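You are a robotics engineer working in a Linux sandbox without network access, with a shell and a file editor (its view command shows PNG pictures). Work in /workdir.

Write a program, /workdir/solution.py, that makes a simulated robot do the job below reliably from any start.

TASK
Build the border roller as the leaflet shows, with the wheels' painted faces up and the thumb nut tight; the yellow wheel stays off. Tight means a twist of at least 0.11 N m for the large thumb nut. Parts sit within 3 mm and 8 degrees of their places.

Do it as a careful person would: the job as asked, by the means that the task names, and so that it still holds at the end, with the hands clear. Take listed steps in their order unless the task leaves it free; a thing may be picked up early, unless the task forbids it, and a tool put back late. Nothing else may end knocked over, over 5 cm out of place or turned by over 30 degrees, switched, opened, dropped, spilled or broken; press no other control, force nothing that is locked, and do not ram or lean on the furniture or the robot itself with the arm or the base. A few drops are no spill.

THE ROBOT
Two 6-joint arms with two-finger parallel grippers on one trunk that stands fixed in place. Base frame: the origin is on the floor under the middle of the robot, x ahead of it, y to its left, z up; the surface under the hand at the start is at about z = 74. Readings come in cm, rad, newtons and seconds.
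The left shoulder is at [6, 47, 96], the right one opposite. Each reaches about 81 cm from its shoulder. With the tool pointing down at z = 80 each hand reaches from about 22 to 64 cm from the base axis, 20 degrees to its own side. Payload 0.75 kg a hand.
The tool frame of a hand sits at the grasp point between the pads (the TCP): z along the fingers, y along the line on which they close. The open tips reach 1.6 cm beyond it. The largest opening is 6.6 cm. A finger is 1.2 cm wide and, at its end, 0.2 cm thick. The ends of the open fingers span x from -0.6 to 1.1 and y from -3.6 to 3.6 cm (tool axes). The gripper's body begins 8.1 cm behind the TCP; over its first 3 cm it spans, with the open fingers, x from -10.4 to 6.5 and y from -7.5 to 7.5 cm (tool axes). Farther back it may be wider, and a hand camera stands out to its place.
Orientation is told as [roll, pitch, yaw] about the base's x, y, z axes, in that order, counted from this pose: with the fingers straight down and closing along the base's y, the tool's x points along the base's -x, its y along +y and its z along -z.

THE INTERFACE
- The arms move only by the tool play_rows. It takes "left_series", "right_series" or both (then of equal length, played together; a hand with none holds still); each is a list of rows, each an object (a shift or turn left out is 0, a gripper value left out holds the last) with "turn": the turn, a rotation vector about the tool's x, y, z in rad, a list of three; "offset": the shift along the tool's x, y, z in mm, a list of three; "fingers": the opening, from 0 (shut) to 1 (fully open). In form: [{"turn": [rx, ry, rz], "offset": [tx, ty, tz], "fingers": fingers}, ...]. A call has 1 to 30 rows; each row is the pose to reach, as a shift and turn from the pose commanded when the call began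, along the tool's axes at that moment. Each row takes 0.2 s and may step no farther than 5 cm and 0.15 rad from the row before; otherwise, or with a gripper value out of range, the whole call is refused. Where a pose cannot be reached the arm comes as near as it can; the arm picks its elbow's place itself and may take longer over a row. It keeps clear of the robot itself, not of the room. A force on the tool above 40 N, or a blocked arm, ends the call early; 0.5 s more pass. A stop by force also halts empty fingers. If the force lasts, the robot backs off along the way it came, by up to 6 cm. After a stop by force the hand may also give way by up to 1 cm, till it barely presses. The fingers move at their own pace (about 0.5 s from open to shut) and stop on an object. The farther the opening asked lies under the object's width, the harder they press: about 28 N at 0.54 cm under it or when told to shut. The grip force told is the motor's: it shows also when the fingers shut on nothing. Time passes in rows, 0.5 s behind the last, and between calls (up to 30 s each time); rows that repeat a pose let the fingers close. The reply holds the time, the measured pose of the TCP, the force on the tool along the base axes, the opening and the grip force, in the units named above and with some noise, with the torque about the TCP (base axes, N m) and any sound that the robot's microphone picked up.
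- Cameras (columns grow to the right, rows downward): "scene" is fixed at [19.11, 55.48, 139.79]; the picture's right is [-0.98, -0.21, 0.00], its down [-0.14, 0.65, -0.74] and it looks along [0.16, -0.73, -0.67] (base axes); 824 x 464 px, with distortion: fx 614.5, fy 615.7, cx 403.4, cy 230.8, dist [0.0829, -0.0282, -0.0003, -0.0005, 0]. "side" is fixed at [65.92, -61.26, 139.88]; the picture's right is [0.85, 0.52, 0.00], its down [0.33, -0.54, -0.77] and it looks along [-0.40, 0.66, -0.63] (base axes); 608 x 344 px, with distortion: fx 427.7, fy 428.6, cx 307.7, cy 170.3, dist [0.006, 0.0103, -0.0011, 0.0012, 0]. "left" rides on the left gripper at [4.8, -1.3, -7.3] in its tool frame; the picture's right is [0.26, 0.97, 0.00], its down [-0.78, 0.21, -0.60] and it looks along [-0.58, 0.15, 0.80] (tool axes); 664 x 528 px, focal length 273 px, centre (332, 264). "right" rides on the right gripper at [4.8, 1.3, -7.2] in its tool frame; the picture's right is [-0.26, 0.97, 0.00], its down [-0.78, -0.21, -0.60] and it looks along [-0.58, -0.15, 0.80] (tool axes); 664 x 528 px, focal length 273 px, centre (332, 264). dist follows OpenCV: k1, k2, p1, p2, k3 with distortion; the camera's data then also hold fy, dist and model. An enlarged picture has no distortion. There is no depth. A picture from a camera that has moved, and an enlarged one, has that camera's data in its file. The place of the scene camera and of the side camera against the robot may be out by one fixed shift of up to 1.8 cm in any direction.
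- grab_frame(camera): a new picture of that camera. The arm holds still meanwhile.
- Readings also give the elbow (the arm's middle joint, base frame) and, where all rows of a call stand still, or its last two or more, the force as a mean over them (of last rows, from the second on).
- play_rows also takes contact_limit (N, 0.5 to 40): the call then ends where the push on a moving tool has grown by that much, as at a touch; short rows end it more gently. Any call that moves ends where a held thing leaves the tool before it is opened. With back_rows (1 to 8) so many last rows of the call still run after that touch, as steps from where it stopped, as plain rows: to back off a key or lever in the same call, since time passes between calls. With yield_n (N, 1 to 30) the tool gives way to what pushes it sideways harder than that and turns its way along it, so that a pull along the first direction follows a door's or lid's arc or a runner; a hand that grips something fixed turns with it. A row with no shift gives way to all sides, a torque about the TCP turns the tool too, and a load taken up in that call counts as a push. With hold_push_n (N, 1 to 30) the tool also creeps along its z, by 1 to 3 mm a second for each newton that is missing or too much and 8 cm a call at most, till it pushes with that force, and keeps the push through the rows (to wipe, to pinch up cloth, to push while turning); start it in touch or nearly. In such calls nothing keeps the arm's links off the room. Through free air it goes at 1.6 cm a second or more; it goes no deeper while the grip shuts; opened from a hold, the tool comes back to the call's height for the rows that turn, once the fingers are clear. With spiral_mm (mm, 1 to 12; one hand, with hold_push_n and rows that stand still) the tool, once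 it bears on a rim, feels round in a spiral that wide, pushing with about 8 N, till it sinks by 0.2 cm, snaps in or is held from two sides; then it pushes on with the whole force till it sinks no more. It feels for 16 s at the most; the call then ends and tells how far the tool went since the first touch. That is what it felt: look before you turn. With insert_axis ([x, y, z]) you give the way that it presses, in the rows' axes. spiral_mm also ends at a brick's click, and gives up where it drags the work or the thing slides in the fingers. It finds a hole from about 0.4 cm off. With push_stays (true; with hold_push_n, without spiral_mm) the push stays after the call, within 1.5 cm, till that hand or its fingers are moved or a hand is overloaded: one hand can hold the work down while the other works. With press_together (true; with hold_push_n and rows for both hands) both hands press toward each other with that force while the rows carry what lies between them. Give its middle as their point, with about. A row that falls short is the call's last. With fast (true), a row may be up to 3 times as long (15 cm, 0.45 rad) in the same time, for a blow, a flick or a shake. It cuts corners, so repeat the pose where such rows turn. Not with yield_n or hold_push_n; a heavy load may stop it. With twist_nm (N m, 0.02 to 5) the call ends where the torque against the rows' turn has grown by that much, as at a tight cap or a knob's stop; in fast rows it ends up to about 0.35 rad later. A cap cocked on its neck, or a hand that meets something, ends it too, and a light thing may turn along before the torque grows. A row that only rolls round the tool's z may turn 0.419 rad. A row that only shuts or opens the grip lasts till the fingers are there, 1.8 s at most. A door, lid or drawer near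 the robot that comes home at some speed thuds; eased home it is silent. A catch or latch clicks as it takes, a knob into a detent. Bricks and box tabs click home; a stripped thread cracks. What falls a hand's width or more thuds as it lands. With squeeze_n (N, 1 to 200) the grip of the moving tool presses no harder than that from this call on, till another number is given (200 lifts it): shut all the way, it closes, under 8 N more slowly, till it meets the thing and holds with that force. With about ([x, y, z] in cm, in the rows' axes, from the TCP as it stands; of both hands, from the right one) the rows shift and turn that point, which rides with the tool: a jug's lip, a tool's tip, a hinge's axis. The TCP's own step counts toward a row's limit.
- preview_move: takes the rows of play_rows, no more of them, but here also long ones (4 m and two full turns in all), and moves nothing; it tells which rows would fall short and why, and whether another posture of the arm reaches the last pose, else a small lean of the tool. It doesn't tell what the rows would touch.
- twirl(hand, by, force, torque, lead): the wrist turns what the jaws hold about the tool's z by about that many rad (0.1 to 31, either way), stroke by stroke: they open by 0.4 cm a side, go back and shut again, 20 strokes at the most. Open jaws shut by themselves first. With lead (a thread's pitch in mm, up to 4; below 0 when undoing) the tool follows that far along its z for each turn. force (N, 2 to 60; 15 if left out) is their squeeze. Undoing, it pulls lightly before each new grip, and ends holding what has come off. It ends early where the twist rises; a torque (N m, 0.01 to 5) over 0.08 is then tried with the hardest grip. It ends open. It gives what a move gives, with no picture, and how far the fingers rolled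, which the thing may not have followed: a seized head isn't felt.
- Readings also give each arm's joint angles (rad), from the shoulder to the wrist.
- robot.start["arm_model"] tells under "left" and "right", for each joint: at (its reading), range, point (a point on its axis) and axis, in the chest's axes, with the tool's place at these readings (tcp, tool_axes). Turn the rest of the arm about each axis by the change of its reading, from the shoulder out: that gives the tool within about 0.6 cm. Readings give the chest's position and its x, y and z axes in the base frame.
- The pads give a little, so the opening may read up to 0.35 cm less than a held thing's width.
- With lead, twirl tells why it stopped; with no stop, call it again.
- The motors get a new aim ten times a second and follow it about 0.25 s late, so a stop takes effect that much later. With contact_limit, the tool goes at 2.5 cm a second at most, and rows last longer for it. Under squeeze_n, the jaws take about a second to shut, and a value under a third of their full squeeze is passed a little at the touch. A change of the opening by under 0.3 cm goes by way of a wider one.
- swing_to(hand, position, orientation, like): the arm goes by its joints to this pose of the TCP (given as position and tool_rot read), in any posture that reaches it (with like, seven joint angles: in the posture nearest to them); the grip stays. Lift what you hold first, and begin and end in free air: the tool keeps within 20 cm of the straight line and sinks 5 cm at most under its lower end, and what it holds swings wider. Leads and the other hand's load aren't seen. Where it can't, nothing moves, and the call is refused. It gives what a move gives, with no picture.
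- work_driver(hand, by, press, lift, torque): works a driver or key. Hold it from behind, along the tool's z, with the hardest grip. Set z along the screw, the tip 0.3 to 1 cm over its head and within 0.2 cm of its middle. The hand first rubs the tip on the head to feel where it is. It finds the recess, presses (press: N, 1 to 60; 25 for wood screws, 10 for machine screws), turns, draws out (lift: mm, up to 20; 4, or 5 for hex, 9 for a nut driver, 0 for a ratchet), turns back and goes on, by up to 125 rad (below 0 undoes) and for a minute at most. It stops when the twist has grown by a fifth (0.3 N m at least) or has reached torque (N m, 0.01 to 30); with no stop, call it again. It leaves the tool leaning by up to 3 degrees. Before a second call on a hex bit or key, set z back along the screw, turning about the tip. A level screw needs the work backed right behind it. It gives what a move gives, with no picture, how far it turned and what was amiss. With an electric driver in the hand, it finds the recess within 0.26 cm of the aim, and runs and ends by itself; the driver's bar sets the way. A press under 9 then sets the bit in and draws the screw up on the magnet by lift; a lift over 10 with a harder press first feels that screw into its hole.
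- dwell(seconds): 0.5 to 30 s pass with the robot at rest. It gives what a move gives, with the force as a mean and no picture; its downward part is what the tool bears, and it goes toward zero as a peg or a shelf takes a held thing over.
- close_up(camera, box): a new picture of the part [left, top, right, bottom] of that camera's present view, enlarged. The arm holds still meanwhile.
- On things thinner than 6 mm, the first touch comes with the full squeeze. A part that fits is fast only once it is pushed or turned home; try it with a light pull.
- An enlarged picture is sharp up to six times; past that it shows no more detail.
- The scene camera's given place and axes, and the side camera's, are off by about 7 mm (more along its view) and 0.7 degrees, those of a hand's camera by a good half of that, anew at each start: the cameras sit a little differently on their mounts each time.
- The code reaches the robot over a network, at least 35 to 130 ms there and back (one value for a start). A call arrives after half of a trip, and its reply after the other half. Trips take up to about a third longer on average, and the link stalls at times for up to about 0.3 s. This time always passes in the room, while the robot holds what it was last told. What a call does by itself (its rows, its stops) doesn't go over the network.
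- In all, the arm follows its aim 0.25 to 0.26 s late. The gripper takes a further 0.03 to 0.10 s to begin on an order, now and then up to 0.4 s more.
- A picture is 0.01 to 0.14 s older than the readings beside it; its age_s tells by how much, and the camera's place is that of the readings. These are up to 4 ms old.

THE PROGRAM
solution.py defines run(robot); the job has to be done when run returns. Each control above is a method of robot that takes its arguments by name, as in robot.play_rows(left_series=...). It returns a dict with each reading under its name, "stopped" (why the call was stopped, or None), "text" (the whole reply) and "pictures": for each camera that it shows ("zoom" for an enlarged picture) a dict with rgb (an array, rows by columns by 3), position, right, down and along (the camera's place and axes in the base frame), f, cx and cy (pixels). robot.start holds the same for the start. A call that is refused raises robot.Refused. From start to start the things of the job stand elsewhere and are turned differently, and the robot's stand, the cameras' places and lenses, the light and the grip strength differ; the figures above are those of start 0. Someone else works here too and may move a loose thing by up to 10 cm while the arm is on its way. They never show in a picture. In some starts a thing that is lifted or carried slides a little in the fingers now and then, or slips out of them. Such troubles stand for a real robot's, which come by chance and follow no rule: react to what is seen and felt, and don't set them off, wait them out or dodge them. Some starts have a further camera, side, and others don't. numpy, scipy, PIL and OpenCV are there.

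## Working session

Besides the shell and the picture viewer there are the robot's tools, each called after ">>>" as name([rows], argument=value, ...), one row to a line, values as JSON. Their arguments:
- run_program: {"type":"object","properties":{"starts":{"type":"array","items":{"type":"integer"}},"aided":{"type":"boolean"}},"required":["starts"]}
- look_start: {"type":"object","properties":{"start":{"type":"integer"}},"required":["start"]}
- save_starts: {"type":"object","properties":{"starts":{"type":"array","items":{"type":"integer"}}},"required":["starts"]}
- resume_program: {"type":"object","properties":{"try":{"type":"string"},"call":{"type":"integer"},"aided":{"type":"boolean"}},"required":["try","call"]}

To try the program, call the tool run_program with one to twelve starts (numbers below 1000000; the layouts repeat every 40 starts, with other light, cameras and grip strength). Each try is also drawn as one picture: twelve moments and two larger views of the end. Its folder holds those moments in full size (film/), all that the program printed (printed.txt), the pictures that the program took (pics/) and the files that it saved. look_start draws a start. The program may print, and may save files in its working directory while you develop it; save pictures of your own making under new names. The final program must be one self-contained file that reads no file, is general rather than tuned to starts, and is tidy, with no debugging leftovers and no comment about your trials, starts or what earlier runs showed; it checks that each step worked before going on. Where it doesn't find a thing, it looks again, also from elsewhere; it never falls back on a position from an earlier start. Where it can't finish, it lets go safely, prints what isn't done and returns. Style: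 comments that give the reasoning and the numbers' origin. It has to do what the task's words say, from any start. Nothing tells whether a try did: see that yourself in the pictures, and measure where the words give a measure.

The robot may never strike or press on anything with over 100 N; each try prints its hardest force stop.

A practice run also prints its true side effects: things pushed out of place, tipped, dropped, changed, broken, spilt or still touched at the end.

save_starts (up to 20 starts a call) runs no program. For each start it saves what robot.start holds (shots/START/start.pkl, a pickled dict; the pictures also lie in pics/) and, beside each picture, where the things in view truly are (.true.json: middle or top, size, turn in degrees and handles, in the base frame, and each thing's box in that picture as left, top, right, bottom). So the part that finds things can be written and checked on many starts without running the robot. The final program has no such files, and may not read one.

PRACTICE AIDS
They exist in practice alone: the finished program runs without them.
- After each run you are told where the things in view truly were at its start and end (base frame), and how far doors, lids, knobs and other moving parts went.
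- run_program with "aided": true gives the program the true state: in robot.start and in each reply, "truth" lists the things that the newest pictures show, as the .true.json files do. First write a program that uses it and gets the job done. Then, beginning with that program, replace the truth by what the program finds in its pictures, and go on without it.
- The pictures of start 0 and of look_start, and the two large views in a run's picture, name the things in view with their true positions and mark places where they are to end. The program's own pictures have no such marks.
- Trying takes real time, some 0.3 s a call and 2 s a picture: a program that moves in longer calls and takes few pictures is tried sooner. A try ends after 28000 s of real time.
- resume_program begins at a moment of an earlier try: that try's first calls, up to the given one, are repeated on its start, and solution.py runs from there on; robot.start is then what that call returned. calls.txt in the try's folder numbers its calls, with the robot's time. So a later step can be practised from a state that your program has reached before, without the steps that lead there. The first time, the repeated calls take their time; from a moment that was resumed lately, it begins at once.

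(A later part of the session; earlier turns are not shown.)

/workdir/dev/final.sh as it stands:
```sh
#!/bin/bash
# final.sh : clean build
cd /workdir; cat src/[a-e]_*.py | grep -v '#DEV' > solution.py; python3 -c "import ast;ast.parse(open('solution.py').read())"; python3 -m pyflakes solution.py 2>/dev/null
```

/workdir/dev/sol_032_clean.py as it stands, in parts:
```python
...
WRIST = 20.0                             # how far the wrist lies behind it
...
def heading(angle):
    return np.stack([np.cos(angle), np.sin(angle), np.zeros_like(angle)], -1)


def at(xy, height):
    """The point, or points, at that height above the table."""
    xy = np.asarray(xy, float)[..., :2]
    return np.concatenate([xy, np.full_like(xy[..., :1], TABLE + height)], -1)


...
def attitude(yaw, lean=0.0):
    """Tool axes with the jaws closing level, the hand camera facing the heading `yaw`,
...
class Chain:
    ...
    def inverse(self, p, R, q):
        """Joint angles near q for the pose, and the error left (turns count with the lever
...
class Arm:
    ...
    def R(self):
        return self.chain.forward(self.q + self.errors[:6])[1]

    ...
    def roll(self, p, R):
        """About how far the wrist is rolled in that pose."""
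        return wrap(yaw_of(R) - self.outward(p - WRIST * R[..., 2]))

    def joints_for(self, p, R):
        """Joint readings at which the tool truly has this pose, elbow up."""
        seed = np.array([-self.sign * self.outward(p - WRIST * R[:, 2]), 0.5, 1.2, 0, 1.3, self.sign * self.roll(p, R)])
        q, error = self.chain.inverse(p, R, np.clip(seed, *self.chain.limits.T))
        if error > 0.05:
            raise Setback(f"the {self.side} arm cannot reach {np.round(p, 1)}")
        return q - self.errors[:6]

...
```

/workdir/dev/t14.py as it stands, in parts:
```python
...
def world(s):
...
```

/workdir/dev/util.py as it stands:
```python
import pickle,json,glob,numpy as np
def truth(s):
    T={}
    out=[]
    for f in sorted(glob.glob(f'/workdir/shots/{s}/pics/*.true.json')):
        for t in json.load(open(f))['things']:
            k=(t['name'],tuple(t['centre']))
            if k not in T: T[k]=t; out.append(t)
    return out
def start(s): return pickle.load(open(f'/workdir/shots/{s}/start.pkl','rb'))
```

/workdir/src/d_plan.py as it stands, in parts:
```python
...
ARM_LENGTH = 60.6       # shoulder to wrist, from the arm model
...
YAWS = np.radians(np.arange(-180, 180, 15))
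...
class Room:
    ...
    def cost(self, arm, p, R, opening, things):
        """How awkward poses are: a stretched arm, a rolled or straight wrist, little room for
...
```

```bash
cd /workdir; sed -n 1,300p src/e_job.py
```

```text
# ---------------------------------------------------------------- the job

# Survey poses of the left hand (x, y, height above the table, yaw, lean), mirrored for the
# right. Together they see all that the arms reach, and they differ enough in every joint to
# tell the joint offsets apart.
SURVEY = [(32, 20, 30, 0.0, -0.35), (46, 22, 28, 0.0, -0.3), (42, 12, 21, 1.6, -0.15),
          (36, 3, 20, -0.3, 0.15), (28, 20, 20, -1.0, 0.0), (46, 12, 20, -2.0, -0.2),
          (44, 8, 19, -3.0, -0.35), (30, 22, 22, -2.8, -0.2)]
PARK = (27, 30, 32)
ATTEMPTS = 12

# The nut drops 0.45 cm over the tip before the thread begins, and runs down 0.6 cm more at
# 1 mm a turn. The wrist rolls 3.05 rad either way, so eight strokes do.
NUT_LEAD_IN = 0.45
NUT_SEATED = stack_height(len(ORDER)) + 0.1    # its top; it bears on the axle's shoulder
NUT_GRIP = FINGER_TIP - 0.9                    # the TCP over its top: the tips stay 0.5 cm off the wheel
STROKE = 2.6
# The twist read includes about 0.05 N m of the wrist's friction and as much of noise, so
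# TWIST_ENOUGH, read twice running, leaves a margin over the 0.11 N m asked. The turning goes
# on to TWIST_AIM unless the fingers slip on the knurl, and never past TWIST_MOST.
TWIST_ENOUGH, TWIST_AIM, TWIST_MOST = 0.22, 0.28, 0.38

Load = namedtuple("Load", "arm thing hold R")    # a thing in the hand, and how it was picked


def grip(arm, shape, **options):
    """Shuts the fingers, waiting again if they are late, and checks what they hold. The pads
    give by up to 0.35 cm. A thing whose rims were not seen may be caught any way round."""
    for _ in range(3):
        arm.jaws(0, **options)
        if arm.width < 2 * shape.radius + 0.1:
            break
    say("  grip", arm.width) #DEV
    if not (2 * shape.radius - 0.6 if shape.rims else 0.4) < arm.width < 2 * shape.radius + 0.3:
        raise Setback("the fingers did not close on the part")


def draw_back(R):
    """A camera that leans by over 12 degrees would look past what is straight below it, so
    for a look the hand draws back by this much for each cm of its height."""
    return min(0, R[2, 0] + 0.2) * heading(yaw_of(R))


class Job(Planner):
    def __init__(self, robot):
        super().__init__([Arm(robot, "left"), Arm(robot, "right")])
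        self.robot = robot
        self.busy = list(self.arms)     # the arms that are not parked
        self.holder = None              # the arm that holds the handle
        self.load = None
        self.sightings = []
        self.leads = []                 # where the next part may be if it has tumbled
        self.surveys = 0
        self.tight = False

    # ---- getting about

    def rise(self, arm):
        if flat_distance(above(arm.p, 3), arm.p) > 0 and arm.p[2] < TABLE + 5:
            arm.move(above(arm.p, 3))
        lack = TABLE + TRAVEL_HEIGHT + FINGER_TIP - arm.p[2]
        if lack > 1:
            arm.move(arm.p + lack * UP)

    def park(self, arm):
        self.rise(arm)
        p = at((PARK[0], arm.sign * PARK[1]), PARK[2])
        arm.travel(p, attitude(arm.outward(p)))
        self.busy.remove(arm)

    def go_over(self, arm, p, R, opening=None):
        """Brings the hand over p at the travel height, or to p if that is higher."""
        other = self.other_arm(arm)
        if other in self.busy and other is not self.holder:
            self.park(other)
        if arm not in self.busy:
            self.busy.append(arm)
        self.rise(arm)
        if not arm.anchored:
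            arm.anchor()
        arm.travel(above(p, max(0, TABLE + TRAVEL_HEIGHT + FINGER_TIP - p[2])), R, opening)

    @contextmanager
    def trying(self, arm, p, R):
        """Notes the pose of a step that goes wrong, so that another is preferred next time."""
        try:
            yield
        except Setback:
            self.room.failed.append((arm, p, R))
            raise

    # ---- looking

    def survey(self):
        """Looks the table over with both hands, calibrates them and finds the things. The
        poses shift from one survey to the next."""
        views, shift = [], self.surveys % 3
        self.surveys += 1
        for arm in self.arms:
            for x, y, height, yaw, lean in SURVEY:
                p = at((x - 2 * shift, arm.sign * (y + 3 * shift)), height + 2 * shift)
                self.go_over(arm, p, attitude(arm.sign * (yaw + 0.2 * shift), lean), OPENING)
                views.append(arm.look())
            if arm.clear is None:
                learn_camera(arm, views[-len(SURVEY):])
        pickle.dump((self.robot.start, [(v.arm.side, v.q, dict(rgb=v.raw, f=v.f, cx=v.middle[0], cy=v.middle[1])) for v in views]), open(f"survey{self.surveys}.pkl", "wb")) #DEV
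        loose = [kind for kind in PAINTS if kind not in ORDER[:self.built]]
        seen = []
        for find in (lambda: find_wheels(views, loose), lambda: find_small_parts(views, plan_view(views))):
            new = find()
            self.sightings = calibrate(self.arms, self.sightings + new)
            seen += [s for s in new if any(s is kept for kept in self.sightings)]
            for view in views:
                view.update()
        plan = plan_view(views)
        handle = find_handle(views, plan)
        self.leads = find_leads(views, plan, ORDER[self.built]) if self.built < len(ORDER) else []
        for view in views:
            view.raw = view.rgb = None    # later calibrations need only their poses
        if handle is None:
            raise Setback("the handle is not to be seen")
        self.handle = handle
        self.parts = [part for part in dict.fromkeys(s.thing for s in seen)
                      if flat_distance(part.p, handle.p) > HEAD.radius]
        self.room = self.room or Room(plan, self.others())
        self.room.widen(self.others())
        say("survey", [(t.kind, t.p[:2].round(1).tolist()) for t in self.others()], np.degrees(self.handle.way).round(), find_handle.score, round(calibrate.rms, 2), [round(float(v), 1) for v in list(vars(self.room).values())[2:]]) #DEV
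        for a in self.arms: say("  errors", a.errors[:6] * 57.3, a.errors[6:9] * 10, a.errors[9:] * 57.3) #DEV

    def missing(self):
        """The parts still to go on that were not found on the table."""
        return list((Counter(ORDER[self.built:]) - Counter(part.kind for part in self.parts)).elements())

    def take_stock(self, wary=False):
        """Surveys, twice if a part does not show. After a mishap the next part may have got
        onto the axle or have tumbled, and the nut may have come off."""
        for _ in range(2):
            self.survey()
            if any(part.kind == "nut" for part in self.parts):
                self.built = min(self.built, ORDER.index("nut"))
            if wary and self.built < len(ORDER):
                self.search(ORDER[self.built])
            if not self.missing():
                break

    def search(self, kind):
        """Looks closely at the parts of that kind, and if one is lacking, at the axle and the leads."""
        for part in [part for part in self.parts if part.kind == kind]:
            self.parts.remove(part)
            self.examine(kind, part.p)
        if kind in self.missing():
            costs = np.array([self.look_costs(arm, self.handle.p) for arm in self.arms])
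            side, yaw = cheapest(costs)
            if costs.min() < IMPOSSIBLE and self.next_is_on(self.arms[side], ATTITUDES[0, yaw]):
                self.built += 1
                return
        leads = [p for p in self.leads if self.room.is_new(kind, p, self.others())]
        say("  leads", [p[:2].round(1).tolist() for p in leads]) #DEV
        for point in leads[:6]:
            if kind in self.missing():
                self.examine(kind, point)

    def examine(self, kind, point):
        """Looks straight down on the point. Notes and returns the part that lies there, if any."""
        cost, arm, p, R = self.overhead(point)
        if cost >= IMPOSSIBLE:
            return None
        self.go_over(arm, p, R, OPENING)
        part = find_lying(arm.look(at(point, 1), SHAPES[kind].radius + 4), kind, point)
        say("  examined", kind, point[:2], "->", part and (part.p[:2], part.lie, np.degrees(part.way).round())) #DEV
        if part and all(flat_distance(part.p, other.p) > 1 for other in self.parts):
            self.parts.append(part)
            self.room.widen([part])
            return part
        return None

    def find_part(self, arm, part, reach):
        """Looks whether the part is still within `reach` of its place, and notes where."""
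        centre = arm.look(part.p, part.shape.radius + reach + 0.5).locate(part, reach)
        if centre is None:
            raise Setback(f"the {part.kind} part is not where or as it was")
        part.p = centre

    def find_work(self, view, reach):
        """Finds the handle by the widest face that shows from above: the last wheel's, or
        else the handle's head."""
        count = self.built // 2 * 2
        expected = at(self.handle.p, stack_height(count))
        centre, _, match = view.fit(STACKED_WHEEL if count else HEAD, expected, reach)
        say("  work", 10 * (centre - expected)[:2], round(match, 2)) #DEV
        if match < 0.42:
            raise Setback("the handle is not where it was")
        self.handle.p = at(centre, AXLE.height)

    def look_down(self, arm, R):
        """A view straight down the axle, with the tool upright at the yaw of R."""
        R = attitude(yaw_of(R))
        p = self.handle.p - R @ view_offset(arm)
        self.go_over(arm, p + UP, R)
        arm.move(p, R)
        return arm.look(self.handle.p, 3.0)

    def find_tip(self, arm, R):
        """The axle's tip is small, so the work under it is found first."""
        view = self.look_down(arm, R)
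        with self.trying(arm, arm.p, arm.R):
            self.find_work(view, 1.5)
            tip, _, match = view.fit(AXLE, self.handle.p, 0.3)
            say("  tip", 10 * (tip - self.handle.p)[:2], round(match, 2)) #DEV
            if match < 0.3:
                raise Setback("the axle's tip is not to be seen")
        self.handle.p = tip

    def next_is_on(self, arm, R):
        """Whether the next part sits round the axle at its height, a wheel with its paint up.
        From above, the height shows only in the size, to about 0.3 cm."""
        kind = ORDER[self.built]
        expected = at(self.handle.p, NUT_SEATED + 0.4 if kind == "nut" else stack_height(self.built + 1))
        view = self.look_down(arm, R)
        centre, match = view.fit_level(STACKED[kind], expected, 0.8)
        say("  on?", kind, 10 * (centre - expected), round(match, 2), view.kind_at(SHAPES[kind], centre)) #DEV
        return match > 0.4 and view.kind_at(SHAPES[kind], centre) == kind

    def find_in_hand(self, arm, shape, expected):
        """The middle of the held part's top face and its axis, in the tool's frame."""
        centre, axis = arm.p + arm.R @ expected[0], arm.R @ expected[1]
        view = arm.look(centre, shape.radius + 0.9)
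        # Edges behind the part can lead a wide search astray, so a narrow one competes with it.
        fits = [view.fit(shape, centre, 0.7 * share, 0.6 * share, 0.3 * share, axis) for share in (0.15, 0.45, 1)]
        centre, axis, match = max(fits, key=lambda fit: fit[2])
        found = arm.R.T @ (centre - arm.p), arm.R.T @ axis
        say("  in hand", 10 * (found[0] - expected[0]), 57.3 * (found[1] - expected[1]), round(match, 2), "at", found[0], "w", arm.width) #DEV
        if match < 0.5:
            raise Setback("the part does not sit well in the fingers")
        self.load = self.load._replace(hold=found)
        return found

    def find_way(self, arm):
        """Looks across the handle's far end, 2.8 cm wide, for its heading."""
        step = np.radians(0.5)
        turns = step * np.arange(-40, 41)
        points = at(self.handle.p, 1.2) + np.linspace(12, 16, 9)[:, None, None] * heading(self.handle.way + turns)
        brown = np.median(hue_distance(arm.look().sample(points), BROWN), axis=0) < 0.2
        say("  way", "".join(".#"[int(b)] for b in brown), np.degrees(turns[brown].mean())) #DEV
        # The floor beyond the table's edge is brown too: the stretch nearest the middle counts.
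        stretches = ndimage.label(brown)[0]
        across = turns[stretches == stretches[np.argmin(np.abs(turns) + ~brown)]]
        if not 2 < step * len(across) * HOLD_AT < 4:
            raise Setback("the handle's far end is not where it was")
        self.handle.way += across.mean()

    def find_nut(self, arm, height, reach):
        """The middle of the nut's top, on the axle. The work gives a little in the hand that
        holds it, so its place is noted anew."""
        expected = at(self.handle.p, height)
        top, match = arm.look(expected, NUT.radius + reach + 0.4).fit_level(NUT, expected, reach)
        say("  nut", 10 * (top - at(self.handle.p, NUT_SEATED)), round(match, 2)) #DEV
        if match < 0.5:
            raise Setback("the nut is not on the axle")
        self.handle.p = at(top, AXLE.height)
        return top

    # ---- handling

    def close_on(self, arm, shape, p, R):
        """Comes down to p in ever shorter steps, each of which corrects the last, and grips."""
        for height in (1.8, 0.7):
            arm.move(above(p, height), R)
        arm.settle(p, R)
        say("  closing", 10 * (arm.p - p)) #DEV
        if np.linalg.norm(arm.p - p) > 0.5:
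            raise Setback("the fingers do not get to the part")
        grip(arm, shape)

    def approach(self, arm, thing, R):
        """Comes down over the thing with open fingers, finding it from afar and from near."""
        offset, back = grip_offset(thing.shape, R), draw_back(R)
        self.go_over(arm, thing.p + offset + TRAVEL_HEIGHT * back, R, jaw_opening(thing.shape))
        if thing is self.handle:
            self.find_work(arm.look(at(thing.p, stack_height(self.built)), 5.0), 2.0)
            arm.move(thing.p + offset + 5.5 * UP + AXLE.height * back, R)
            self.find_work(arm.look(at(thing.p, stack_height(self.built)), 3.5), 0.8)
        elif not thing.shape.rims:    # it has just been examined
            self.go_over(arm, thing.p + offset, R)
            arm.move(above(thing.p + offset, 4.5), R)
        else:
            self.find_part(arm, thing, 2.0)
            if back.any():
                self.go_over(arm, thing.p + offset, R)
            arm.move(above(thing.p + offset, 3.5), R)
            self.find_part(arm, thing, 0.8)

    def pick(self, arm, thing, R):
        """Grips the thing. Returns its hold: its top's middle and its axis in the tool's frame."""
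        say("PICK", thing.kind, thing.p[:2], arm.side, np.degrees(yaw_of(R)).round(), np.degrees(np.arcsin(-R[2, 0])).round()) #DEV
        offset = grip_offset(thing.shape, R)
        with self.trying(arm, thing.p + offset, R):
            self.approach(arm, thing, R)
```

```bash
cd /workdir; sed -n 300,580p src/e_job.py; cat dev/exp7.py dev/exp8.py
```

```text
            self.approach(arm, thing, R)
            # The robot keeps off its platform by its own readings, which are some millimetres
            # out. Right next to it, the 1.2 cm wide fingers may have to grip off the middle.
            for shy in (0, 0.15, 0.3):
                p = thing.p + offset + (shy, 0, 0)
                if arm.reaches(p - (0.1, 0, 0), R):
                    break
                say("  shy", shy) #DEV
            else:
                raise Setback(f"the fingers cannot get at the {thing.kind} part")
            self.close_on(arm, thing.shape, p, R)
        self.load = Load(arm, thing, (arm.R.T @ (thing.p - arm.p), arm.R.T @ UP), R)
        return self.load.hold

    def upright(self, hold, R):
        """The tool axes nearest to R with which the held part stands upright."""
        return rot(np.cross(R @ hold[1], UP)) @ R

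    def bring(self, arm, hold, top, R, **options):
        """Moves the held thing's top to that point. Returns how far it is off."""
        arm.move(top - R @ hold[0], R, **options)
        return arm.p + arm.R @ hold[0] - top

    def let_go(self, arm):
        self.load = None
        arm.jaws(arm.width + 1.8)
        self.rise(arm)

    def set_down(self, spot, R):
        """Sets the load down. The handle travels low, but over the parts even when the arm sags."""
        arm, thing, hold, _ = self.load
        top = at(spot, thing.shape.height)
        if thing is self.handle:
            self.bring(arm, hold, at(arm.p + arm.R @ hold[0], AXLE.height + 4.5), arm.R, pace=1.0)
            self.bring(arm, hold, top + 4.5 * UP, R, pace=1.5)
        else:
            self.go_over(arm, top - R @ hold[0], R)
        R = self.upright(hold, R)
        for height in (2.0, 0.8, -0.1):
            miss = self.bring(arm, hold, above(top, height), R, learn=height > 0)
        say("  set down", 10 * miss) #DEV
        thing.p = at(top + miss, thing.shape.height)
        self.let_go(arm)

    def shift(self, carry):
        """Takes the handle or a part to another spot on the table."""
        say("SHIFT to", carry.spot[:2], np.degrees(wrap(yaw_of(carry.put_R) - yaw_of(carry.pick_R))).round(), "cost", round(carry.cost)) #DEV
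        self.pick(carry.arm, carry.thing, carry.pick_R)
        self.set_down(carry.spot, carry.put_R)
        if carry.thing.lie != "upright":
            self.look_after(carry.thing, carry.spot)

    def look_after(self, part, spot):
        """Looks how a part lies that was let go at that spot."""
        self.parts.remove(part)
        found = self.examine(part.kind, spot)
        if found is None:
            raise Setback(f"the {part.kind} part did not stay where it was put")
        return found

    def tip(self, carry):
        """Stands a part on its edge or lays it down, and looks how it lies then."""
        say("TIP to", carry.spot - TABLE * UP, np.degrees(yaw_of(carry.put_R)).round(), carry.put_R[2], "cost", round(carry.cost)) #DEV
        arm, part, R = carry.arm, carry.thing, carry.put_R
        top, up = self.pick(arm, part, carry.pick_R)
        if arm.width < 2 * part.shape.radius - 0.6:
            raise Setback(f"the {part.kind} part has turned in the fingers")
        under = R @ -up
        p = carry.spot - R @ (top - part.shape.height / 2 * up)
        self.go_over(arm, p, R)
        for height in (2.0, 0.8, 0):
            arm.move(above(p, height), R, learn=height > 0)
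        say("  tipped", 10 * (arm.p - p)) #DEV
        self.let_go(arm)
        found = self.look_after(part, carry.spot)
        if part.lie == "flipped" and heading(found.way) @ under < 0:
            found.way += np.pi

    def enter(self, R):
        """Brings the load's hole over the axle's tip and lowers it. Returns the tool's axes
        if it went on, and None if it came to rest on the tip."""
        arm, part, hold, _ = self.load
        self.find_tip(arm, R)
        entry = self.handle.p + part.shape.height * UP
        self.bring(arm, hold, entry + 2.2 * UP, self.upright(hold, R))
        hold = self.find_in_hand(arm, part.shape, hold)
        R = self.upright(hold, R)
        for height in (1.3, 0.8, 0.4):
            miss = self.bring(arm, hold, entry + height * UP, R)
        say("  aimed", 10 * miss) #DEV
        for depth in (0.0, 0.3, 0.6) if part.kind == "nut" else (0.5, 1.0):
            miss = self.bring(arm, hold, entry - depth * UP, R, pace=0.5, learn=False)
            say("    depth", depth, 10 * miss, arm.reply[arm.side + "_ft_force"]) #DEV
        # A part that rests on the tip holds the hand up, or else gives way in the fingers.
        hold = self.find_in_hand(arm, part.shape, hold)
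        sunk = entry[2] - (arm.p + arm.R @ hold[0])[2]
        say("    sunk", round(10 * sunk, 1)) #DEV
        return R if sunk > (NUT_LEAD_IN if part.kind == "nut" else depth) / 2 else None

    def thread(self, carry):
        """Puts a part on the axle: a ring down to the stack, the nut down to the thread."""
        say("THREAD cost", round(carry.cost), np.degrees(yaw_of(carry.put_R)).round()) #DEV
        arm, part = carry.arm, carry.thing
        hold = self.pick(arm, part, carry.pick_R)
        self.rise(arm)
        self.find_in_hand(arm, part.shape, hold)
        for _ in range(3):
            R = self.enter(carry.put_R)
            if R is not None:
                break
        else:
            raise Setback(f"the {part.kind} part does not go over the axle")
        hold, self.load = self.load.hold, None      # the axle holds it now
        if part.kind != "nut":
            seat = at(self.handle.p, stack_height(self.built + 1) + 0.2)
            for depth, pace in ((1.8, 0.5), (2.6, 0.5), (AXLE.height, 1.5)):
                top = np.maximum(self.handle.p + (part.shape.height - depth) * UP, seat)
                miss = self.bring(arm, hold, top, R, pace=pace, learn=False)
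                say("    down", 10 * miss) #DEV
                if miss[2] > 0.7 or top[2] == seat[2]:
                    break
        self.let_go(arm)
        self.parts.remove(part)
        if not self.next_is_on(arm, R):
            raise Setback(f"the {part.kind} part is not on the axle")
        self.built += 1

    def hold_handle(self, arm):
        """Grips the handle's far end, so that the work cannot turn along with the nut."""
        handle = self.handle
        lean = self.hold_costs(arm, handle.p, handle.way).argmin()
        say("HOLD", arm.side, np.degrees(HOLD_LEANS[lean])) #DEV
        p, R = (values[lean] for values in hold_poses(handle.p, handle.way))
        self.go_over(arm, p + TRAVEL_HEIGHT * draw_back(R), R, OPENING)
        self.find_way(arm)
        p, R = (values[lean] for values in hold_poses(handle.p, handle.way))
        self.go_over(arm, p, R)
        arm.move(p + 4 * UP, R)
        self.close_on(arm, GRIP, p, R)
        arm.relax()
        self.holder = arm

    def reach_nut(self, arm):
        """Comes down from free air until the open fingers stand round the nut."""
        R = attitude(arm.outward(self.handle.p) + STROKE)
        self.go_over(arm, self.handle.p, R, jaw_opening(NUT))
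        top = self.find_nut(arm, NUT_SEATED + 0.3, 1.2)
        for height in (2.5, 1.0, 0.3):
            arm.move(top + (NUT_GRIP + height) * UP, R)
        return top

    def grip_nut(self, arm, top, squeeze):
        """Rolls the open fingers back and grips the nut afresh. Returns where its top is."""
        arm.relax()
        arm.roll_to(-STROKE, 0.4)
        top = self.find_nut(arm, top[2] - TABLE, 0.6)
        arm.settle(top + NUT_GRIP * UP, attitude(yaw_of(arm.R)))
        say("   moved", 10 * (arm.p - top - NUT_GRIP * UP)) #DEV
        arm.relax()
        grip(arm, NUT, squeeze_n=squeeze)
        return top

    def run_down(self, arm):
        """Turns the nut stroke by stroke until the twist rises. The grip is light, but firm
        enough for twice the twist that ends the stroke."""
        top = self.reach_nut(arm)
        for _ in range(12):
            last, top = top, self.grip_nut(arm, top, 20)
            if top[2] > last[2] - 0.03 and top[2] - TABLE > NUT_SEATED + 0.3:
                # The thread has not taken yet: bear on it with a few newtons.
                arm.move(arm.p - 0.15 * UP, learn=False)
            free = arm.roll_to(STROKE, 0.3, twist_nm=0.1)
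            if arm.width < NUT.radius:
                raise Setback("the fingers slipped off the nut")
            arm.jaws(jaw_opening(NUT))
            if not free:
                return
        raise Setback("the nut does not run down")

    def tighten(self, arm):
        """Turns the nut in small steps with the hardest grip. Returns whether it is tight."""
        top = self.grip_nut(arm, self.reach_nut(arm), 200)
        twists = [0.0, 0.0]
        if top[2] - TABLE < NUT_SEATED + 0.4:
            for step in range(1, 25):
                if not arm.roll_to(-STROKE + 0.03 * step, 0.1):
                    break
                twists.append(arm.twist)
                if (twists[-1] > TWIST_MOST or min(twists[-2:]) > TWIST_AIM
                        or sum(twist > TWIST_ENOUGH for twist in twists) > 5):
                    break
        arm.jaws(jaw_opening(NUT))
        say("  TWIST", max(map(min, twists, twists[1:])), twists) #DEV
        return twists[-1] > TWIST_MOST or max(map(min, twists, twists[1:])) > TWIST_ENOUGH

    def screw(self):
        """One hand holds the handle while the other runs the nut down and tightens it."""
        costs = self.screw_costs(self.handle.p, self.handle.way)
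        if costs.min() >= IMPOSSIBLE:
            raise Trouble("the handle lies where it cannot be held while the nut is turned")
        arm = self.arms[costs.argmin()]
        say("SCREW", arm.side, costs) #DEV
        self.hold_handle(self.other_arm(arm))
        for _ in range(4):
            self.run_down(arm)
            self.tight = self.tighten(arm)
            if self.tight:
                return
        raise Setback("the nut does not come tight")

    def free_hands(self):
        """Puts a load back where it was picked, lets go of all else, and gets the hands into free air."""
        if self.load and self.load.arm.width > 0.3:
            self.set_down(self.load.thing.p, self.load.R)
        self.load = None
        for arm in sorted(self.busy, key=lambda arm: arm is self.holder):
            arm.jaws(arm.width + 1.8, squeeze_n=200)
            self.rise(arm)
            arm.anchor()
            if self.holder:
                self.park(arm)
        self.holder = None

    def build(self):
        """From wherever the work stands to its end."""
        self.take_stock(wary=self.surveys > 0)
        for _ in range(3):
            carry = self.handle_carry() if stack_height(self.built) < AXLE.tips else None
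            if carry is None:
                break
            self.shift(carry)
            self.take_stock()    # the handle may have turned in the grip, or brushed a part
        relays = 0
        while self.built < len(ORDER):
            if not any(part.kind == ORDER[self.built] for part in self.parts):
                self.take_stock(wary=True)
            if not any(part.kind == ORDER[self.built] for part in self.parts):
                raise Trouble(f"the {ORDER[self.built]} part is not to be seen")
            carry = self.next_carry()
            if carry.cost >= IMPOSSIBLE or relays > 7:
                raise Trouble(f"the {carry.thing.kind} part cannot be brought to the axle")
            if carry.spot is None:
                self.thread(carry)
                relays = 0
            else:
                (self.tip if carry.tips else self.shift)(carry)
                relays += 1
        self.screw()


def run(robot):
    job = Job(robot)
    for _ in range(ATTEMPTS):
        try:
            job.free_hands()
            job.build()
            break
        except (Setback, robot.Refused) as setback:
            print(f"Looking again: {setback}.")
            say("SETBACK", setback) #DEV
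        except Trouble as trouble:
            print(f"Giving up: {trouble}.")
            say("TROUBLE", trouble) #DEV
            break
    for _ in range(3):
        try:
            job.free_hands()
            for arm in list(job.busy):
                job.park(arm)
            break
        except (Setback, Trouble, robot.Refused) as setback:
            print(f"While clearing the hands: {setback}.")
    if job.tight:
        print("The roller is built and its nut is tight.")
    else:
        print("Not done:", ", ".join([f"putting on the {kind} part" for kind in ORDER[job.built:]] + ["tightening the nut"]) + ".")

def run(robot):
    job = Job(robot)
    job.free_hands()
    job.take_stock()
    names = {"spacer": "black spacer", "nut": "large thumb nut", "blue": "blue wave wheel", "green": "green tree wheel", "red": "red hill wheel"}
    def truth(arm):
        T = robot.grab_frame(camera=arm.side)["truth"]
        return T["things"] if isinstance(T, dict) else T
    random = np.random.default_rng(1)
    alive = [p for p in job.parts if p.kind in ORDER]
    for n in range(60):
        if not alive: break
        weights = np.array([{"nut": 5, "spacer": 2}.get(p.kind, 0.6) for p in alive], float)
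        costs = np.array([[job.room.grips(a, p.shape, p.p, job.others(p)) + LEAN_COST for a in job.arms] for p in alive])
        weights *= costs.min((1, 2, 3)) < 6
        if not weights.any(): break
        k = random.choice(len(alive), p=weights / weights.sum()); part = alive[k]
        side, lean, yaw = cheapest(costs[k]); arm = job.arms[side]; R = ATTITUDES[lean, yaw]
        try:
            offset = grip_offset(part.shape, R)
            job.go_over(arm, part.p + offset, R, jaw_opening(part.shape))
            arm.move(part.p + offset + 3 * UP, R)
            job.close_on(arm, part.shape, part.p + offset, R)
            tilt = random.normal(0, 0.12, 3)
            arm.move(arm.p + 9 * UP, rot(tilt) @ arm.R)
            arm.move(arm.p + 4 * UP, opening=jaw_opening(part.shape), pace=1.0)
            arm.move(arm.p + 8 * UP, R, opening=OPENING)
            robot.dwell(seconds=2)
        except Setback as s:
            print("setback", s); job.free_hands()
        T = [t for t in truth(arm) if t["name"] == names[part.kind] and all(flat_distance(t["centre"], o.p) > 1 for o in job.others(part))]
        if not T:
            print(part.kind, "lost"); alive.remove(part); continue
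        t = min(T, key=lambda t: flat_distance(t["centre"], part.p))
        print(part.kind, "tilt given", np.degrees(np.hypot(*tilt[:2])).round(), "moved", round(flat_distance(t["centre"], part.p), 1), t["centre"], t["tilt"], t["foot_top_z"], flush=True)
        part.p = at(t["centre"], part.shape.height)
        if abs(t["foot_top_z"][1] - TABLE - part.shape.height) > 0.15: alive.remove(part)
    try: job.survey()
    except Exception as e: print(e)

def run(robot):
    """tips parts the wrong way and back"""
    job = Job(robot)
    job.free_hands()
    job.take_stock()
    names = {"spacer": "black spacer", "nut": "large thumb nut", "blue": "blue wave wheel", "green": "green tree wheel", "red": "red hill wheel"}
    def truth(kind, p):
        T = robot.grab_frame(camera="scene")["truth"]; VIEWS.append(None)
        T = T["things"] if isinstance(T, dict) else T
        T = [t for t in T if t["name"] == names[kind]]
        t = min(T, key=lambda t: flat_distance(t["centre"], p)) if T else None
        return t and (t["centre"], t["yaw"], t["tilt"])
    try:
      for kind in ("nut", list(PAINTS)[int(job.handle.p[0] * 10) % 3], "spacer"):
        part = min((p for p in job.parts if p.kind == kind), key=lambda p: flat_distance(p.p, (35, 0)))
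        job.parts.remove(part); part = job.examine(kind, part.p)
        for n in range(8 if kind == "nut" else 4):
            if part is None: break
            was = part.lie
            if was == "upright":
                class Lie(Thing):
                    @property
                    def lie(self):
                        return "upright" if traceback.extract_stack()[-2].name == "locate" else "flipped"
                del part.lie; part.__class__ = Lie
            job.built = ORDER.index(kind); carry = job.next_carry(); job.built = 0
            try:
                if carry.cost > 500: print(kind, "impossible"); break
                (job.tip if carry.tips else job.shift)(carry); part = job.parts[-1]
                print(kind, n, was, "cost", round(carry.cost), "moved", round(flat_distance(part.p, carry.spot), 1), part.p[:2], carry.tips, np.degrees(np.arcsin(-carry.pick_R[2,0])).round(), part.lie, truth(kind, part.p), flush=True)
            except Setback as s:
                job.free_hands(); t = truth(kind, part.p if part in job.parts else carry.spot); print(kind, n, was, str(s)[:90], carry.spot, t, flush=True)
                if part in job.parts: job.parts.remove(part)
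                part = t and job.examine(kind, np.array(t[0]))
    finally:
        pickle.dump((LOG, VIEWS, FITS), open("log.pkl", "wb"))
```

```bash
cd /workdir; dev/final.sh; wc solution.py; cat dev/off.py; cat dev/t14.py; ls runs | tail -12; cat runs/035_start3*/printed.txt | head -40
```

```text
 1624 10582 82023 solution.py
"""offline harness: load the sources and a recorded survey"""
import sys,pickle,glob,numpy as np
sys.path.insert(0,'/workdir/dev')
from PIL import Image
from util import truth,start
np.set_printoptions(precision=2,suppress=True,linewidth=200)
def load_src(g,names):
    for n in names: exec(compile(open(f'/workdir/src/{n}.py').read(),n,'exec'),g)
class Fake:
    def __init__(s,st): s.start=st
def survey(g,s,run='009'):
    st,out=pickle.load(open(f'/workdir/runs/{run}_start{s}/survey.pkl','rb'))
    arms={h:g['Arm'](Fake(st),h) for h in('left','right')}
    views=[]
    for h,q,p in out:
        arms[h].q=q;views.append(g['View'](p,arms[h]))
    for a in arms.values(): g['learn_camera'](a,[v for v in views if v.arm is a])
    for v in views: v.update()
    return arms,views
STARTS=[3,4,9,13,18,22,27,31,33,35,36,37]
def parts(s):
    T=truth(s%40);P={}
    for t in T:
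        n=t['name'];k={'black spacer':'spacer','blue wave wheel':'blue','green tree wheel':'green','red hill wheel':'red','yellow road wheel':'yellow','large thumb nut':'nut','roller handle':'handle'}.get(n)
        if k: P.setdefault(k,[]).append(t)
    return P
def save(ims,cols,path='/workdir/dev/m.png'):
    ims=[np.clip(i,0,255).astype('u1') for i in ims]
    ims=[np.dstack([i]*3) if i.ndim==2 else i for i in ims]
    h=max(i.shape[0] for i in ims);w=max(i.shape[1] for i in ims)
    ims=[np.pad(i,((0,h-i.shape[0]),(0,w-i.shape[1]),(0,0))) for i in ims]
    while len(ims)%cols: ims.append(ims[0]*0)
    Image.fromarray(np.vstack([np.hstack(ims[i:i+cols]) for i in range(0,len(ims),cols)])).save(path)
def resurvey(g,run,n=1,quiet=True):
    """replays survey n of a run folder up to the plan view"""
    g['say']=(lambda *a:None) if quiet else print
    st,out=pickle.load(open(f'/workdir/runs/{run}/survey{n}.pkl','rb'))
    arms={h:g['Arm'](Fake(st),h) for h in('left','right')}
    import re
    L=[l for l in open(f'/workdir/runs/{run}/dev.txt') if 'errors' in l][2*n-2:2*n]
    for a,l in zip(arms.values(),L):
        v=np.array(re.findall(r'-?\d+\.\d*',l.split('errors')[1]),float);a.errors=np.r_[v[:6]/57.3,v[6:9]/10,v[9:]/57.3]
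    views=[]
    for h,q,p in out:
        arms[h].q=q;views.append(g['View'](p,arms[h]))
    for a in arms.values(): g['learn_camera'](a,[v for v in views if v.arm is a])
    for v in views: v.update()
    return arms,views
def fits_of(g,run,callers):
    """yields (view, shape, centre, reach, rise, tilt, axis, caller, picture path) of a run's recorded fits"""
    LOG,VIEWS,FITS=pickle.load(open(f'/workdir/runs/{run}/log.pkl','rb'))
    pics=sorted((p for p in glob.glob(f'/workdir/runs/{run}/pics/*.png') if '/000_' not in p),key=lambda p:int(p.split('/')[-1].split('_')[0]))
    assert len(pics)==len(VIEWS),(len(pics),len(VIEWS))
    for n,shape,centre,reach,rise,tilt,axis,caller in FITS:
        if caller not in callers: continue
        side,c,R,f,middle,mat,p,TR=VIEWS[n]
        v=g['View'].__new__(g['View']);v.c,v.R,v.f,v.middle,v.number=c,R,f,middle,n
        v.raw=np.array(Image.open(pics[n]).convert('RGB'));rgb=(v.raw/mat).astype('f4');v.rgb=np.where(v.raw>=248,rgb.max(2,keepdims=True),rgb)
        class A: pass
        v.arm=A();v.arm.mat_colour=mat;v.arm.p,v.arm.R=p,TR
        yield v,g['Shape'](*shape),centre,reach,rise,tilt,axis,caller,pics[n]
from off import *
import time
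load_src(globals(),['a_base','b_see','c_find','d_plan'])
def desc(R): return f"{np.degrees(np.arctan2(-R[0, 1], R[1, 1])):.0f}/{np.degrees(np.arcsin(-R[2, 0])):.0f}"
def world(s):
    st=start(s);P=Planner([Arm(Fake(st),h) for h in('left','right')]);T=parts(s)
    for k,ts in T.items():
        for t in ts:
            if k=='handle':
                w=np.radians(t['yaw']);P.handle=Thing(k,np.array(t['centre'])-7.95*heading(w),w)
            else: P.parts.append(Thing(k,t['centre']))
    r=Room.__new__(Room);pl=np.vstack([(t.p,t.end) for t in P.others()])
    r.leaflet=pl[:,0].max()+4;b=[t for t in truth(s) if t['name']=='drying board']
    r.board=min(pl[:,1].min()-3,b[0]['centre'][1]+4.75 if b else -99);r.left=pl[:,1].max()+5;r.near=max(17.5,pl[:,0].min()-4)
    r.failed=[];P.room=r;return P
def sim(P,s):
    o=[f'{s} n={len(P.parts)} h={P.handle.p[:2].round()} {np.degrees(P.handle.way):.0f}'];t0=time.time()
    for k in range(3):
        c=P.handle_carry()
        if c is None: o.append(f'stay({P.stay:.0f})');break
        P.handle.way+=rot_vector(c.put_R@c.pick_R.T)[2];P.handle.p=c.spot
        o.append(f'MOVE({P.stay:.0f}>{c.cost:.0f}) {c.arm.side[0]}{desc(c.pick_R)} to {c.spot[:2].round()} {np.degrees(wrap(P.handle.way)):.0f}')
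    n=0
    while P.built<7 and n<14:
        n+=1
        if not any(p.kind==ORDER[P.built] for p in P.parts): o.append('missing');P.built+=1;continue
        c=P.next_carry();o.append(f'{c.thing.kind[:2]}{">" if c.spot is not None else ":"}{c.arm.side[0]}{desc(c.pick_R).split("/")[1]}({c.cost:.0f})')
        if c.spot is None: P.parts.remove(c.thing);P.built+=1
        else: c.thing.p=c.spot
    print(*o,f'{time.time()-t0:.0f}s',flush=True)
if __name__=='__main__':
    for s in map(int,sys.argv[1:]): sim(world(s),s)
031_start22
032_start111
032_start155
033_start19
034_start13
034_start22
034_start35
034_start4
035_start18
035_start22
035_start3
035_start35
nut 0 upright cost 2 moved 0.2 [34.22 26.04] True 51.0 on edge ([34.6, 25.9, 75.2], -166.0, 90)
nut 1 on edge cost 2 moved 0.3 [34.26 26.2 ] True 51.0 flipped None
nut 2 flipped cost 1 moved 0.3 [38.27 26.09] True -39.0 on edge ([38.7, 26.0, 75.2], -106.0, 90)
nut 3 on edge cost 13 moved 0.3 [34.23 25.89] False 0.0 on edge ([34.7, 25.8, 75.2], -30.0, 90)
nut 4 on edge cost 2 moved 0.5 [38.45 25.95] True -39.0 upright ([38.9, 25.8, 74.7], -82.0, 0)
nut 5 upright the left arm cannot reach [37.9 26.1 76. ] [34.   26.   75.41] ([38.9, 25.8, 74.7], -82.0, 0)
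nut 6 upright cost 2 moved 0.2 [34.1  26.11] True 51.0 on edge ([34.5, 26.0, 75.2], -165.0, 90)
nut 7 on edge cost 2 moved 0.3 [34.26 26.09] True 51.0 flipped None
blue 0 upright cost 1 moved 0.4 [35.7  1.7] True -39.0 on edge None
blue 1 on edge cost 1 moved 0.3 [33.84 -7.77] True 51.0 flipped None
blue 2 flipped cost 1 moved 0.3 [42.02 10.34] True -32.0 on edge None
blue 3 on edge cost 12 moved 0.5 [41.83 10.51] False 0.0 on edge None
spacer 0 upright cost 2 moved 0.4 [34.32 12.3 ] True -39.0 on edge None
spacer 1 on edge cost 12 moved 0.1 [33.91 11.98] False 0.0 on edge None
spacer 2 on edge cost 2 moved 0.4 [34.12 -7.64] True 51.0 upright None
spacer 3 upright the spacer part is not where or as it was [34.  12.  75.1] None
nut 0 upright cost 1 moved 0.3 [52.23 -8.13] True -39.0 on edge ([52.1, -8.6, 75.2], -30.0, 90)
nut 1 on edge cost 19 moved 0.3 [ 43.98 -15.71] False 20.0 on edge ([43.8, -16.2, 75.2], -31.0, 90)
nut 2 on edge cost 4 moved 0.2 [52.15 -7.88] True -39.0 upright ([52.0, -8.4, 74.7], 38.0, 0)
nut 3 upright cost 2 moved 0.1 [ 44.1  -13.91] True 51.0 on edge ([43.9, -14.5, 75.2], -150.0, 90)
nut 4 on edge cost 5 moved 0.1 [52.13 -8.02] True -24.0 flipped ([52.0, -8.5, 74.7], -8.0, 180)
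nut 5 flipped cost 2 moved 0.3 [ 42.3  -15.84] True 51.0 on edge ([42.1, -16.3, 75.2], 14.0, 90)
nut 6 on edge cost 3 moved 0.2 [52.17 -7.92] True -39.0 upright ([52.0, -8.4, 74.7], 37.0, 0)
nut 7 upright cost 2 moved 0.0 [ 44.01 -14.03] True 51.0 on edge ([43.8, -14.6, 75.2], -151.0, 90)
blue 0 upright cost 1 moved 2.5 [ 48.84 -10.22] True -32.0 on edge ([48.7, -10.7, 76.6], -121.0, 90)
blue 1 on edge cost 13 moved 0.2 [ 47.81 -10.04] False 10.0 on edge ([47.7, -10.6, 76.5], -134.0, 90)
blue 2 on edge cost 13 moved 0.1 [48.05 -9.95] False 10.0 on edge ([47.9, -10.5, 76.6], -135.0, 90)
blue 3 on edge cost 13 moved 1.3 [48.84 -9.04] False 10.0 on edge ([48.7, -9.6, 76.6], -135.0, 90)
spacer 0 upright cost 2 moved 0.2 [44.03 -3.77] True -39.0 on edge ([43.8, -4.3, 74.9], -61.0, 90)
spacer 1 on edge cost 14 moved 0.1 [ 38.03 -12.07] False 10.0 on edge ([37.7, -12.5, 74.9], -60.0, 90)
spacer 2 on edge cost 2 moved 0.1 [ 38.09 -14.01] True 51.0 upright ([37.9, -14.5, 74.4], 82.0, 0)
spacer 3 upright cost 2 moved 0.2 [44.19 -3.95] True -39.0 on edge ([44.0, -4.4, 74.9], -60.0, 90)
```

```bash
cd /workdir; grep -n -B8 -A6 "nut" runs/035_start3/dev.txt | sed -n '/PICK/,$p' | grep -A14 "38.45\|38.4 " | head -60; cd dev; cat > t31.py <<'E'
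from t14 import *
P=world(3)
print(P.arms[0].chain.limits, P.arms[0].shoulder)
rng=np.random.default_rng(0)
bad=[];n=0
for k in range(4000):
    arm=P.arms[k%2]
    p=at((rng.uniform(18,62),rng.uniform(-32,32)),rng.choice([2,15.1]))
    lean=np.radians(rng.choice([-39,-32,-28,51,58,40,26,0]));R=attitude(rng.choice(YAWS),lean)
    c=P.room.cost(arm,at(p,2.5),R,3,[])
    if c<20:
        n+=1
        try: arm.joints_for(p,R)
        except Setback:
            w=p-WRIST*R[:,2]-arm.shoulder
            best=min((arm.chain.inverse(p,R,rng.uniform(*arm.chain.limits.T)) for _ in range(15)),key=lambda r:r[1])
            bad.append(1);print(arm.side,p,np.degrees([lean,arm.roll(p,R)]).round(),round(c,1),np.linalg.norm(w).round(),w,best[0],round(best[1],2))
print(len(bad),n)
E
python3 t31.py | tail -40
```

```text
51:[244]   examined nut [38. 26.] -> (array([38.45, 25.95]), 'upright', np.float64(0.0))
52-[244] TIP to [34.   26.    1.41] -75.0 [ 0.63  0.   -0.78] cost 2
53:[244] PICK nut [38.45 25.95] left -15.0 51.0
54:[251]   find nut [-1.44  0.79] 0.73 nut collar 0.02
55:[254]   find nut [-0.36 -0.27] 0.84 nut collar 0.00
56:[266]   find nut [-4.49  1.34] 0.93 nut collar 0.04
57:[266]   examined nut [38.9 25.8] -> (array([38.45, 25.93]), 'upright', np.float64(0.0))
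58-[266] TIP to [34.   26.    1.41] -75.0 [ 0.63  0.   -0.78] cost 2
59:[266] PICK nut [38.45 25.93] left -60.0 51.0
60:[272]   find nut [-1.37  0.89] 0.79 nut collar 0.02
61:[276]   find nut [0.37 0.61] 0.81 nut collar 0.02
62-[279]   closing [ 0.58 -0.49  0.13]
63-[280]   grip 2.23
64-[292]   tipped [-0.48 -0.33  0.21]
65:[298]   find nut [3.84 1.73] 0.3 nut collar 0.37
66:[298]   find nut [3.9  1.65] 0.28 nut collar 0.36
67-[298]   blob [0.1  0.11] [2.54 1.48] 15
68:[298]   examined nut [34. 26.] -> (array([34.1 , 26.11]), 'on edge', np.float64(285.0))
69-[298] TIP to [34.   26.    1.22] -75.0 [ 0.63  0.   -0.78] cost 2
70:[298] PICK nut [34.1  26.11] left -75.0 51.0
71-[312]   closing [-0.84  0.32 -0.23]
72-[314]   grip 2.22
73-[325]   tipped [ 2.33 -0.9   0.01]
[[-3.05  3.05]
 [-1.82  1.22]
 [ 0.03  3.11]
 [-3.05  3.05]
 [-1.83  2.2 ]
 [-3.05  3.05]] [ 6.03 46.99 96.  ]
right [ 39.91 -10.82  76.  ] [  58. -123.] 9.3 58.0 [25.44 50.88 -9.4 ] [ 1.11  1.22  0.82  2.34 -1.74 -0.85] 0.37
right [ 34.81 -12.    76.  ] [ 51. 153.] 15.2 59.0 [43.83 39.04 -7.41] [ 0.73  1.22  0.65  0.4   2.02 -2.66] 2.97
left [37.45 -8.12 76.  ] [58. 75.] 8.8 58.0 [ 14.46 -55.11  -9.4 ] [ 1.31  1.22  0.81 -1.14  1.12  1.87] 0.85
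right [28.06 -8.78 89.1 ] [  51. -158.] 11.6 58.0 [22.06 53.78  5.69] [ 1.18  1.01  0.74 -0.38  2.2   2.66] 0.32
right [ 49.48 -19.08  76.  ] [  51. -122.] 15.1 59.0 [39.47 42.94 -7.41] [ 0.83  1.22  0.69  2.42 -1.73 -0.92] 1.99
right [52.04 10.89 76.  ] [51. -8.] 12.2 59.0 [35.06 46.91 -7.41] [ 0.93  1.22  0.66  2.81 -0.34 -2.74] 3.91
right [35.22 19.1  76.  ] [51. 30.] 11.2 59.0 [29.23 50.57 -7.41] [ 1.05  1.22  0.68 -2.3  -0.55  2.02] 3.17
left [43.29 22.08 76.  ] [  51. -155.] 14.8 59.0 [ 52.8  -24.91  -7.41] [ 0.44  1.22  0.68  0.37  2.01 -2.69] 1.98
left [32.99 15.84 76.  ] [ 58. -18.] 4.0 26.0 [ 18.48 -16.46  -9.4 ] [ 0.73  0.64  2.43 -0.33 -0.95  0.03] 0.0
left [37.   14.37 76.  ] [  51. -156.] 16.1 59.0 [ 45.98 -36.64  -7.41] [ 0.67  1.22  0.63  0.36  2.04 -2.71] 3.26
left [38.76 19.88 76.  ] [  58. -162.] 18.4 59.0 [ 49.12 -31.49  -9.4 ] [ 0.57  1.22  0.67  0.31  2.14 -2.8 ] 4.04
11 712
```

```bash
cd /workdir/dev; cat > t31.py <<'E'
from t14 import *
P=world(3)
rng=np.random.default_rng(1)
bad=[];n=0;good=[]
for k in range(30000):
    arm=P.arms[k%2]
    p=at((rng.uniform(18,62),rng.uniform(-32,32)),rng.choice([2,15.1]))
    lean=np.radians(rng.choice([-39,-32,-28,51,58,40,26,0]));R=attitude(rng.choice(YAWS),lean)
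    c=P.room.cost(arm,at(p,2.5),R,3,[])
    if c<25:
        n+=1
        w=p-WRIST*R[:,2]-arm.shoulder
        out = heading(np.arctan2(w[1], w[0]))
        el=np.arctan2(w[2],w@out);fore=el+np.arcsin(min(1,np.linalg.norm(w)/ARM_LENGTH));tool=np.arctan2(R[:,2]@out,-R[2,2])
        a,cr=fore-tool,np.cross(out,R[:,2])[2]
        upper=el+np.arccos(min(1,np.linalg.norm(w)/ARM_LENGTH))
        try: q=arm.joints_for(p,R);good.append((upper,a,cr,*q))
        except Setback:
            bad.append(1)
            if upper>0.2 or len(bad)<10: print(arm.side,p,np.degrees([lean,arm.roll(p,R)]).round(),round(c,1),np.linalg.norm(w).round(),np.round([upper,a,cr],2))
print(len(bad),n)
g=np.array(good);print(np.polyfit(g[:,0],g[:,4],1), g[g[:,4]>1.15][:,[0,4]][:20].T)
print(g[g[:,1]<0][:30])
print(g[:,3:].min(0),g[:,3:].max(0))
E
python3 t31.py | tail -90
```

```text
left [34.39 11.36 89.1 ] [  51. -153.] 15.7 59.0 [ 0.32  2.27 -0.36]
left [32.47  5.93 76.  ] [  51. -136.] 15.0 59.0 [ 0.09  1.95 -0.54]
right [ 39.08 -14.62  76.  ] [  51. -145.] 12.0 59.0 [ 0.12  1.99 -0.44]
right [30.37 15.48 76.  ] [58. 65.] 14.2 59.0 [0.09 0.56 0.77]
right [28.73 -8.34 76.  ] [ 51. 158.] 16.8 59.0 [0.08 2.09 0.29]
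left [ 25.38 -14.02  76.  ] [ 51. -76.] 12.2 59.0 [ 0.11  0.93 -0.75]
left [40.86 26.08 76.  ] [ 58. -24.] 3.7 26.0 [ 0.76 -0.89 -0.34]
left [35.26 17.22 76.  ] [  58. -158.] 10.6 58.0 [ 0.14  2.08 -0.32]
left [22.88 -1.23 76.  ] [  51. -124.] 10.5 59.0 [ 0.13  1.79 -0.65]
left [34.6  27.16 76.  ] [ 51. -43.] 0.3 23.0 [ 0.85 -0.67 -0.53]
left [27.55 23.34 76.  ] [ 58. -73.] 4.1 24.0 [ 0.76 -0.42 -0.81]
left [27.94 20.73 76.  ] [ 51. -43.] 5.7 22.0 [ 0.85 -0.69 -0.53]
left [38.39 16.68 89.1 ] [  51. -159.] 14.1 59.0 [ 0.34  2.28 -0.28]
left [36.22 28.14 76.  ] [58. 31.] 7.3 22.0 [ 0.76 -1.01  0.44]
left [27.85 10.28 76.  ] [ 58. -26.] 4.4 28.0 [ 0.75 -0.82 -0.37]
left [42.31 27.37 76.  ] [58. 22.] 3.7 27.0 [ 0.75 -0.88  0.32]
left [34.75 26.01 76.  ] [51. 11.] 8.2 22.0 [ 0.86 -0.87  0.15]
right [27.76 -9.85 89.1 ] [  58. -158.] 18.3 58.0 [ 0.33  2.35 -0.32]
left [38.5  23.35 76.  ] [58. 10.] 10.1 25.0 [ 0.76 -0.96  0.15]
right [ 27.45 -10.22  89.1 ] [  58. -158.] 15.3 58.0 [ 0.36  2.32 -0.31]
left [34.3  15.21 89.1 ] [  58. -156.] 12.9 58.0 [ 0.38  2.29 -0.35]
65 5593
[-0.99  1.38] [[0.22 0.18 0.17 0.22 0.23 0.16 0.2  0.18 0.22 0.16 0.22 0.18 0.2  0.19 0.22 0.2  0.22 0.21 0.21 0.18]
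 [1.16 1.2  1.21 1.16 1.15 1.22 1.18 1.21 1.16 1.22 1.16 1.2  1.18 1.19 1.16 1.18 1.16 1.17 1.17 1.2 ]]
[[ 0.72 -0.43 -0.21  1.05  0.67  2.05 -2.69  0.49  2.9 ]
 [ 0.98 -0.09 -0.58  0.38  0.42  2.55  1.73  0.63  0.28]
 [ 0.65 -0.59 -0.23  1.04  0.73  2.01  2.75  0.64 -2.97]
 [ 0.5  -0.27 -0.46  0.84  0.89  1.6  -2.05  0.55  2.45]
 [ 0.67 -0.02  0.68  0.79  0.72  1.91 -1.61  0.74  2.46]
 [ 0.92 -0.15  0.52  0.94  0.47  2.38 -1.83  0.57  2.69]
 [ 0.94 -0.01 -0.35  0.33  0.45  2.28  1.64  0.36  0.86]
 [ 0.57 -0.18 -0.31  1.19  0.81  1.67 -2.1   0.36  2.4 ]
 [ 0.37 -0.18 -0.1   1.17  1.01  1.3  -2.61  0.21  2.69]
 [ 0.45 -0.22 -0.42  1.05  0.93  1.48  2.02  0.48 -2.36]
 [ 0.94 -0.42 -0.04  0.46  0.46  2.42 -0.09 -0.44  0.04]
 [ 0.26 -0.02 -0.29  1.13  1.12  1.06 -1.65  0.29  1.83]
 [ 0.83 -0.05 -0.39  0.84  0.55  1.69  1.72  0.4  -1.99]
 [ 0.39 -0.02 -0.62  0.76  1.    1.34  1.6   0.66 -2.12]
 [ 0.57 -0.16 -0.34  0.59  0.82  1.65  2.01  0.38 -2.33]
 [ 0.75 -0.03 -0.72  0.64  0.64  2.12  1.62  0.81 -2.65]
 [ 1.37 -0.47 -0.07  0.44  0.03  2.6  -0.14 -0.5   0.08]
 [ 1.16 -0.13 -0.09  0.66  0.23  2.17  2.57  0.17 -2.66]
 [ 0.53 -0.3  -0.49  0.95  0.86  1.67  2.06  0.59 -2.5 ]
 [ 0.81 -0.02 -0.41  1.03  0.58  1.64 -1.63  0.42  1.93]
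 [ 0.76 -0.44  0.4   0.53  0.63  2.15 -2.36  0.6   2.82]
 [ 0.99 -0.    0.1   0.49  0.4   2.32 -1.77  0.1   1.98]
 [ 1.19 -0.07 -0.4   0.25  0.21  2.21  1.77  0.42 -2.15]
 [ 0.53 -0.37  0.28  1.12  0.86  1.67 -2.47  0.46  2.71]
 [ 1.21 -0.13 -0.28  0.68  0.18  2.26  2.03  0.32 -2.29]
 [ 0.62 -0.35 -0.62  0.49  0.77  1.9   1.99  0.75 -2.63]
 [ 0.85 -0.25 -0.17  0.78  0.54  2.18  2.56  0.31 -2.78]
 [ 0.59 -0.49 -0.11  0.66  0.79  1.84 -0.22 -0.51  0.13]
 [ 0.64 -0.57  0.06  0.59  0.75  1.96  0.1  -0.58 -0.05]
 [ 1.34 -0.43  0.32  0.91  0.06  2.56 -2.48  0.55  2.77]]
[-0.06 -0.24  0.61 -2.86 -0.85 -3.05] [1.33 1.22 2.76 2.85 2.2  3.05]
```

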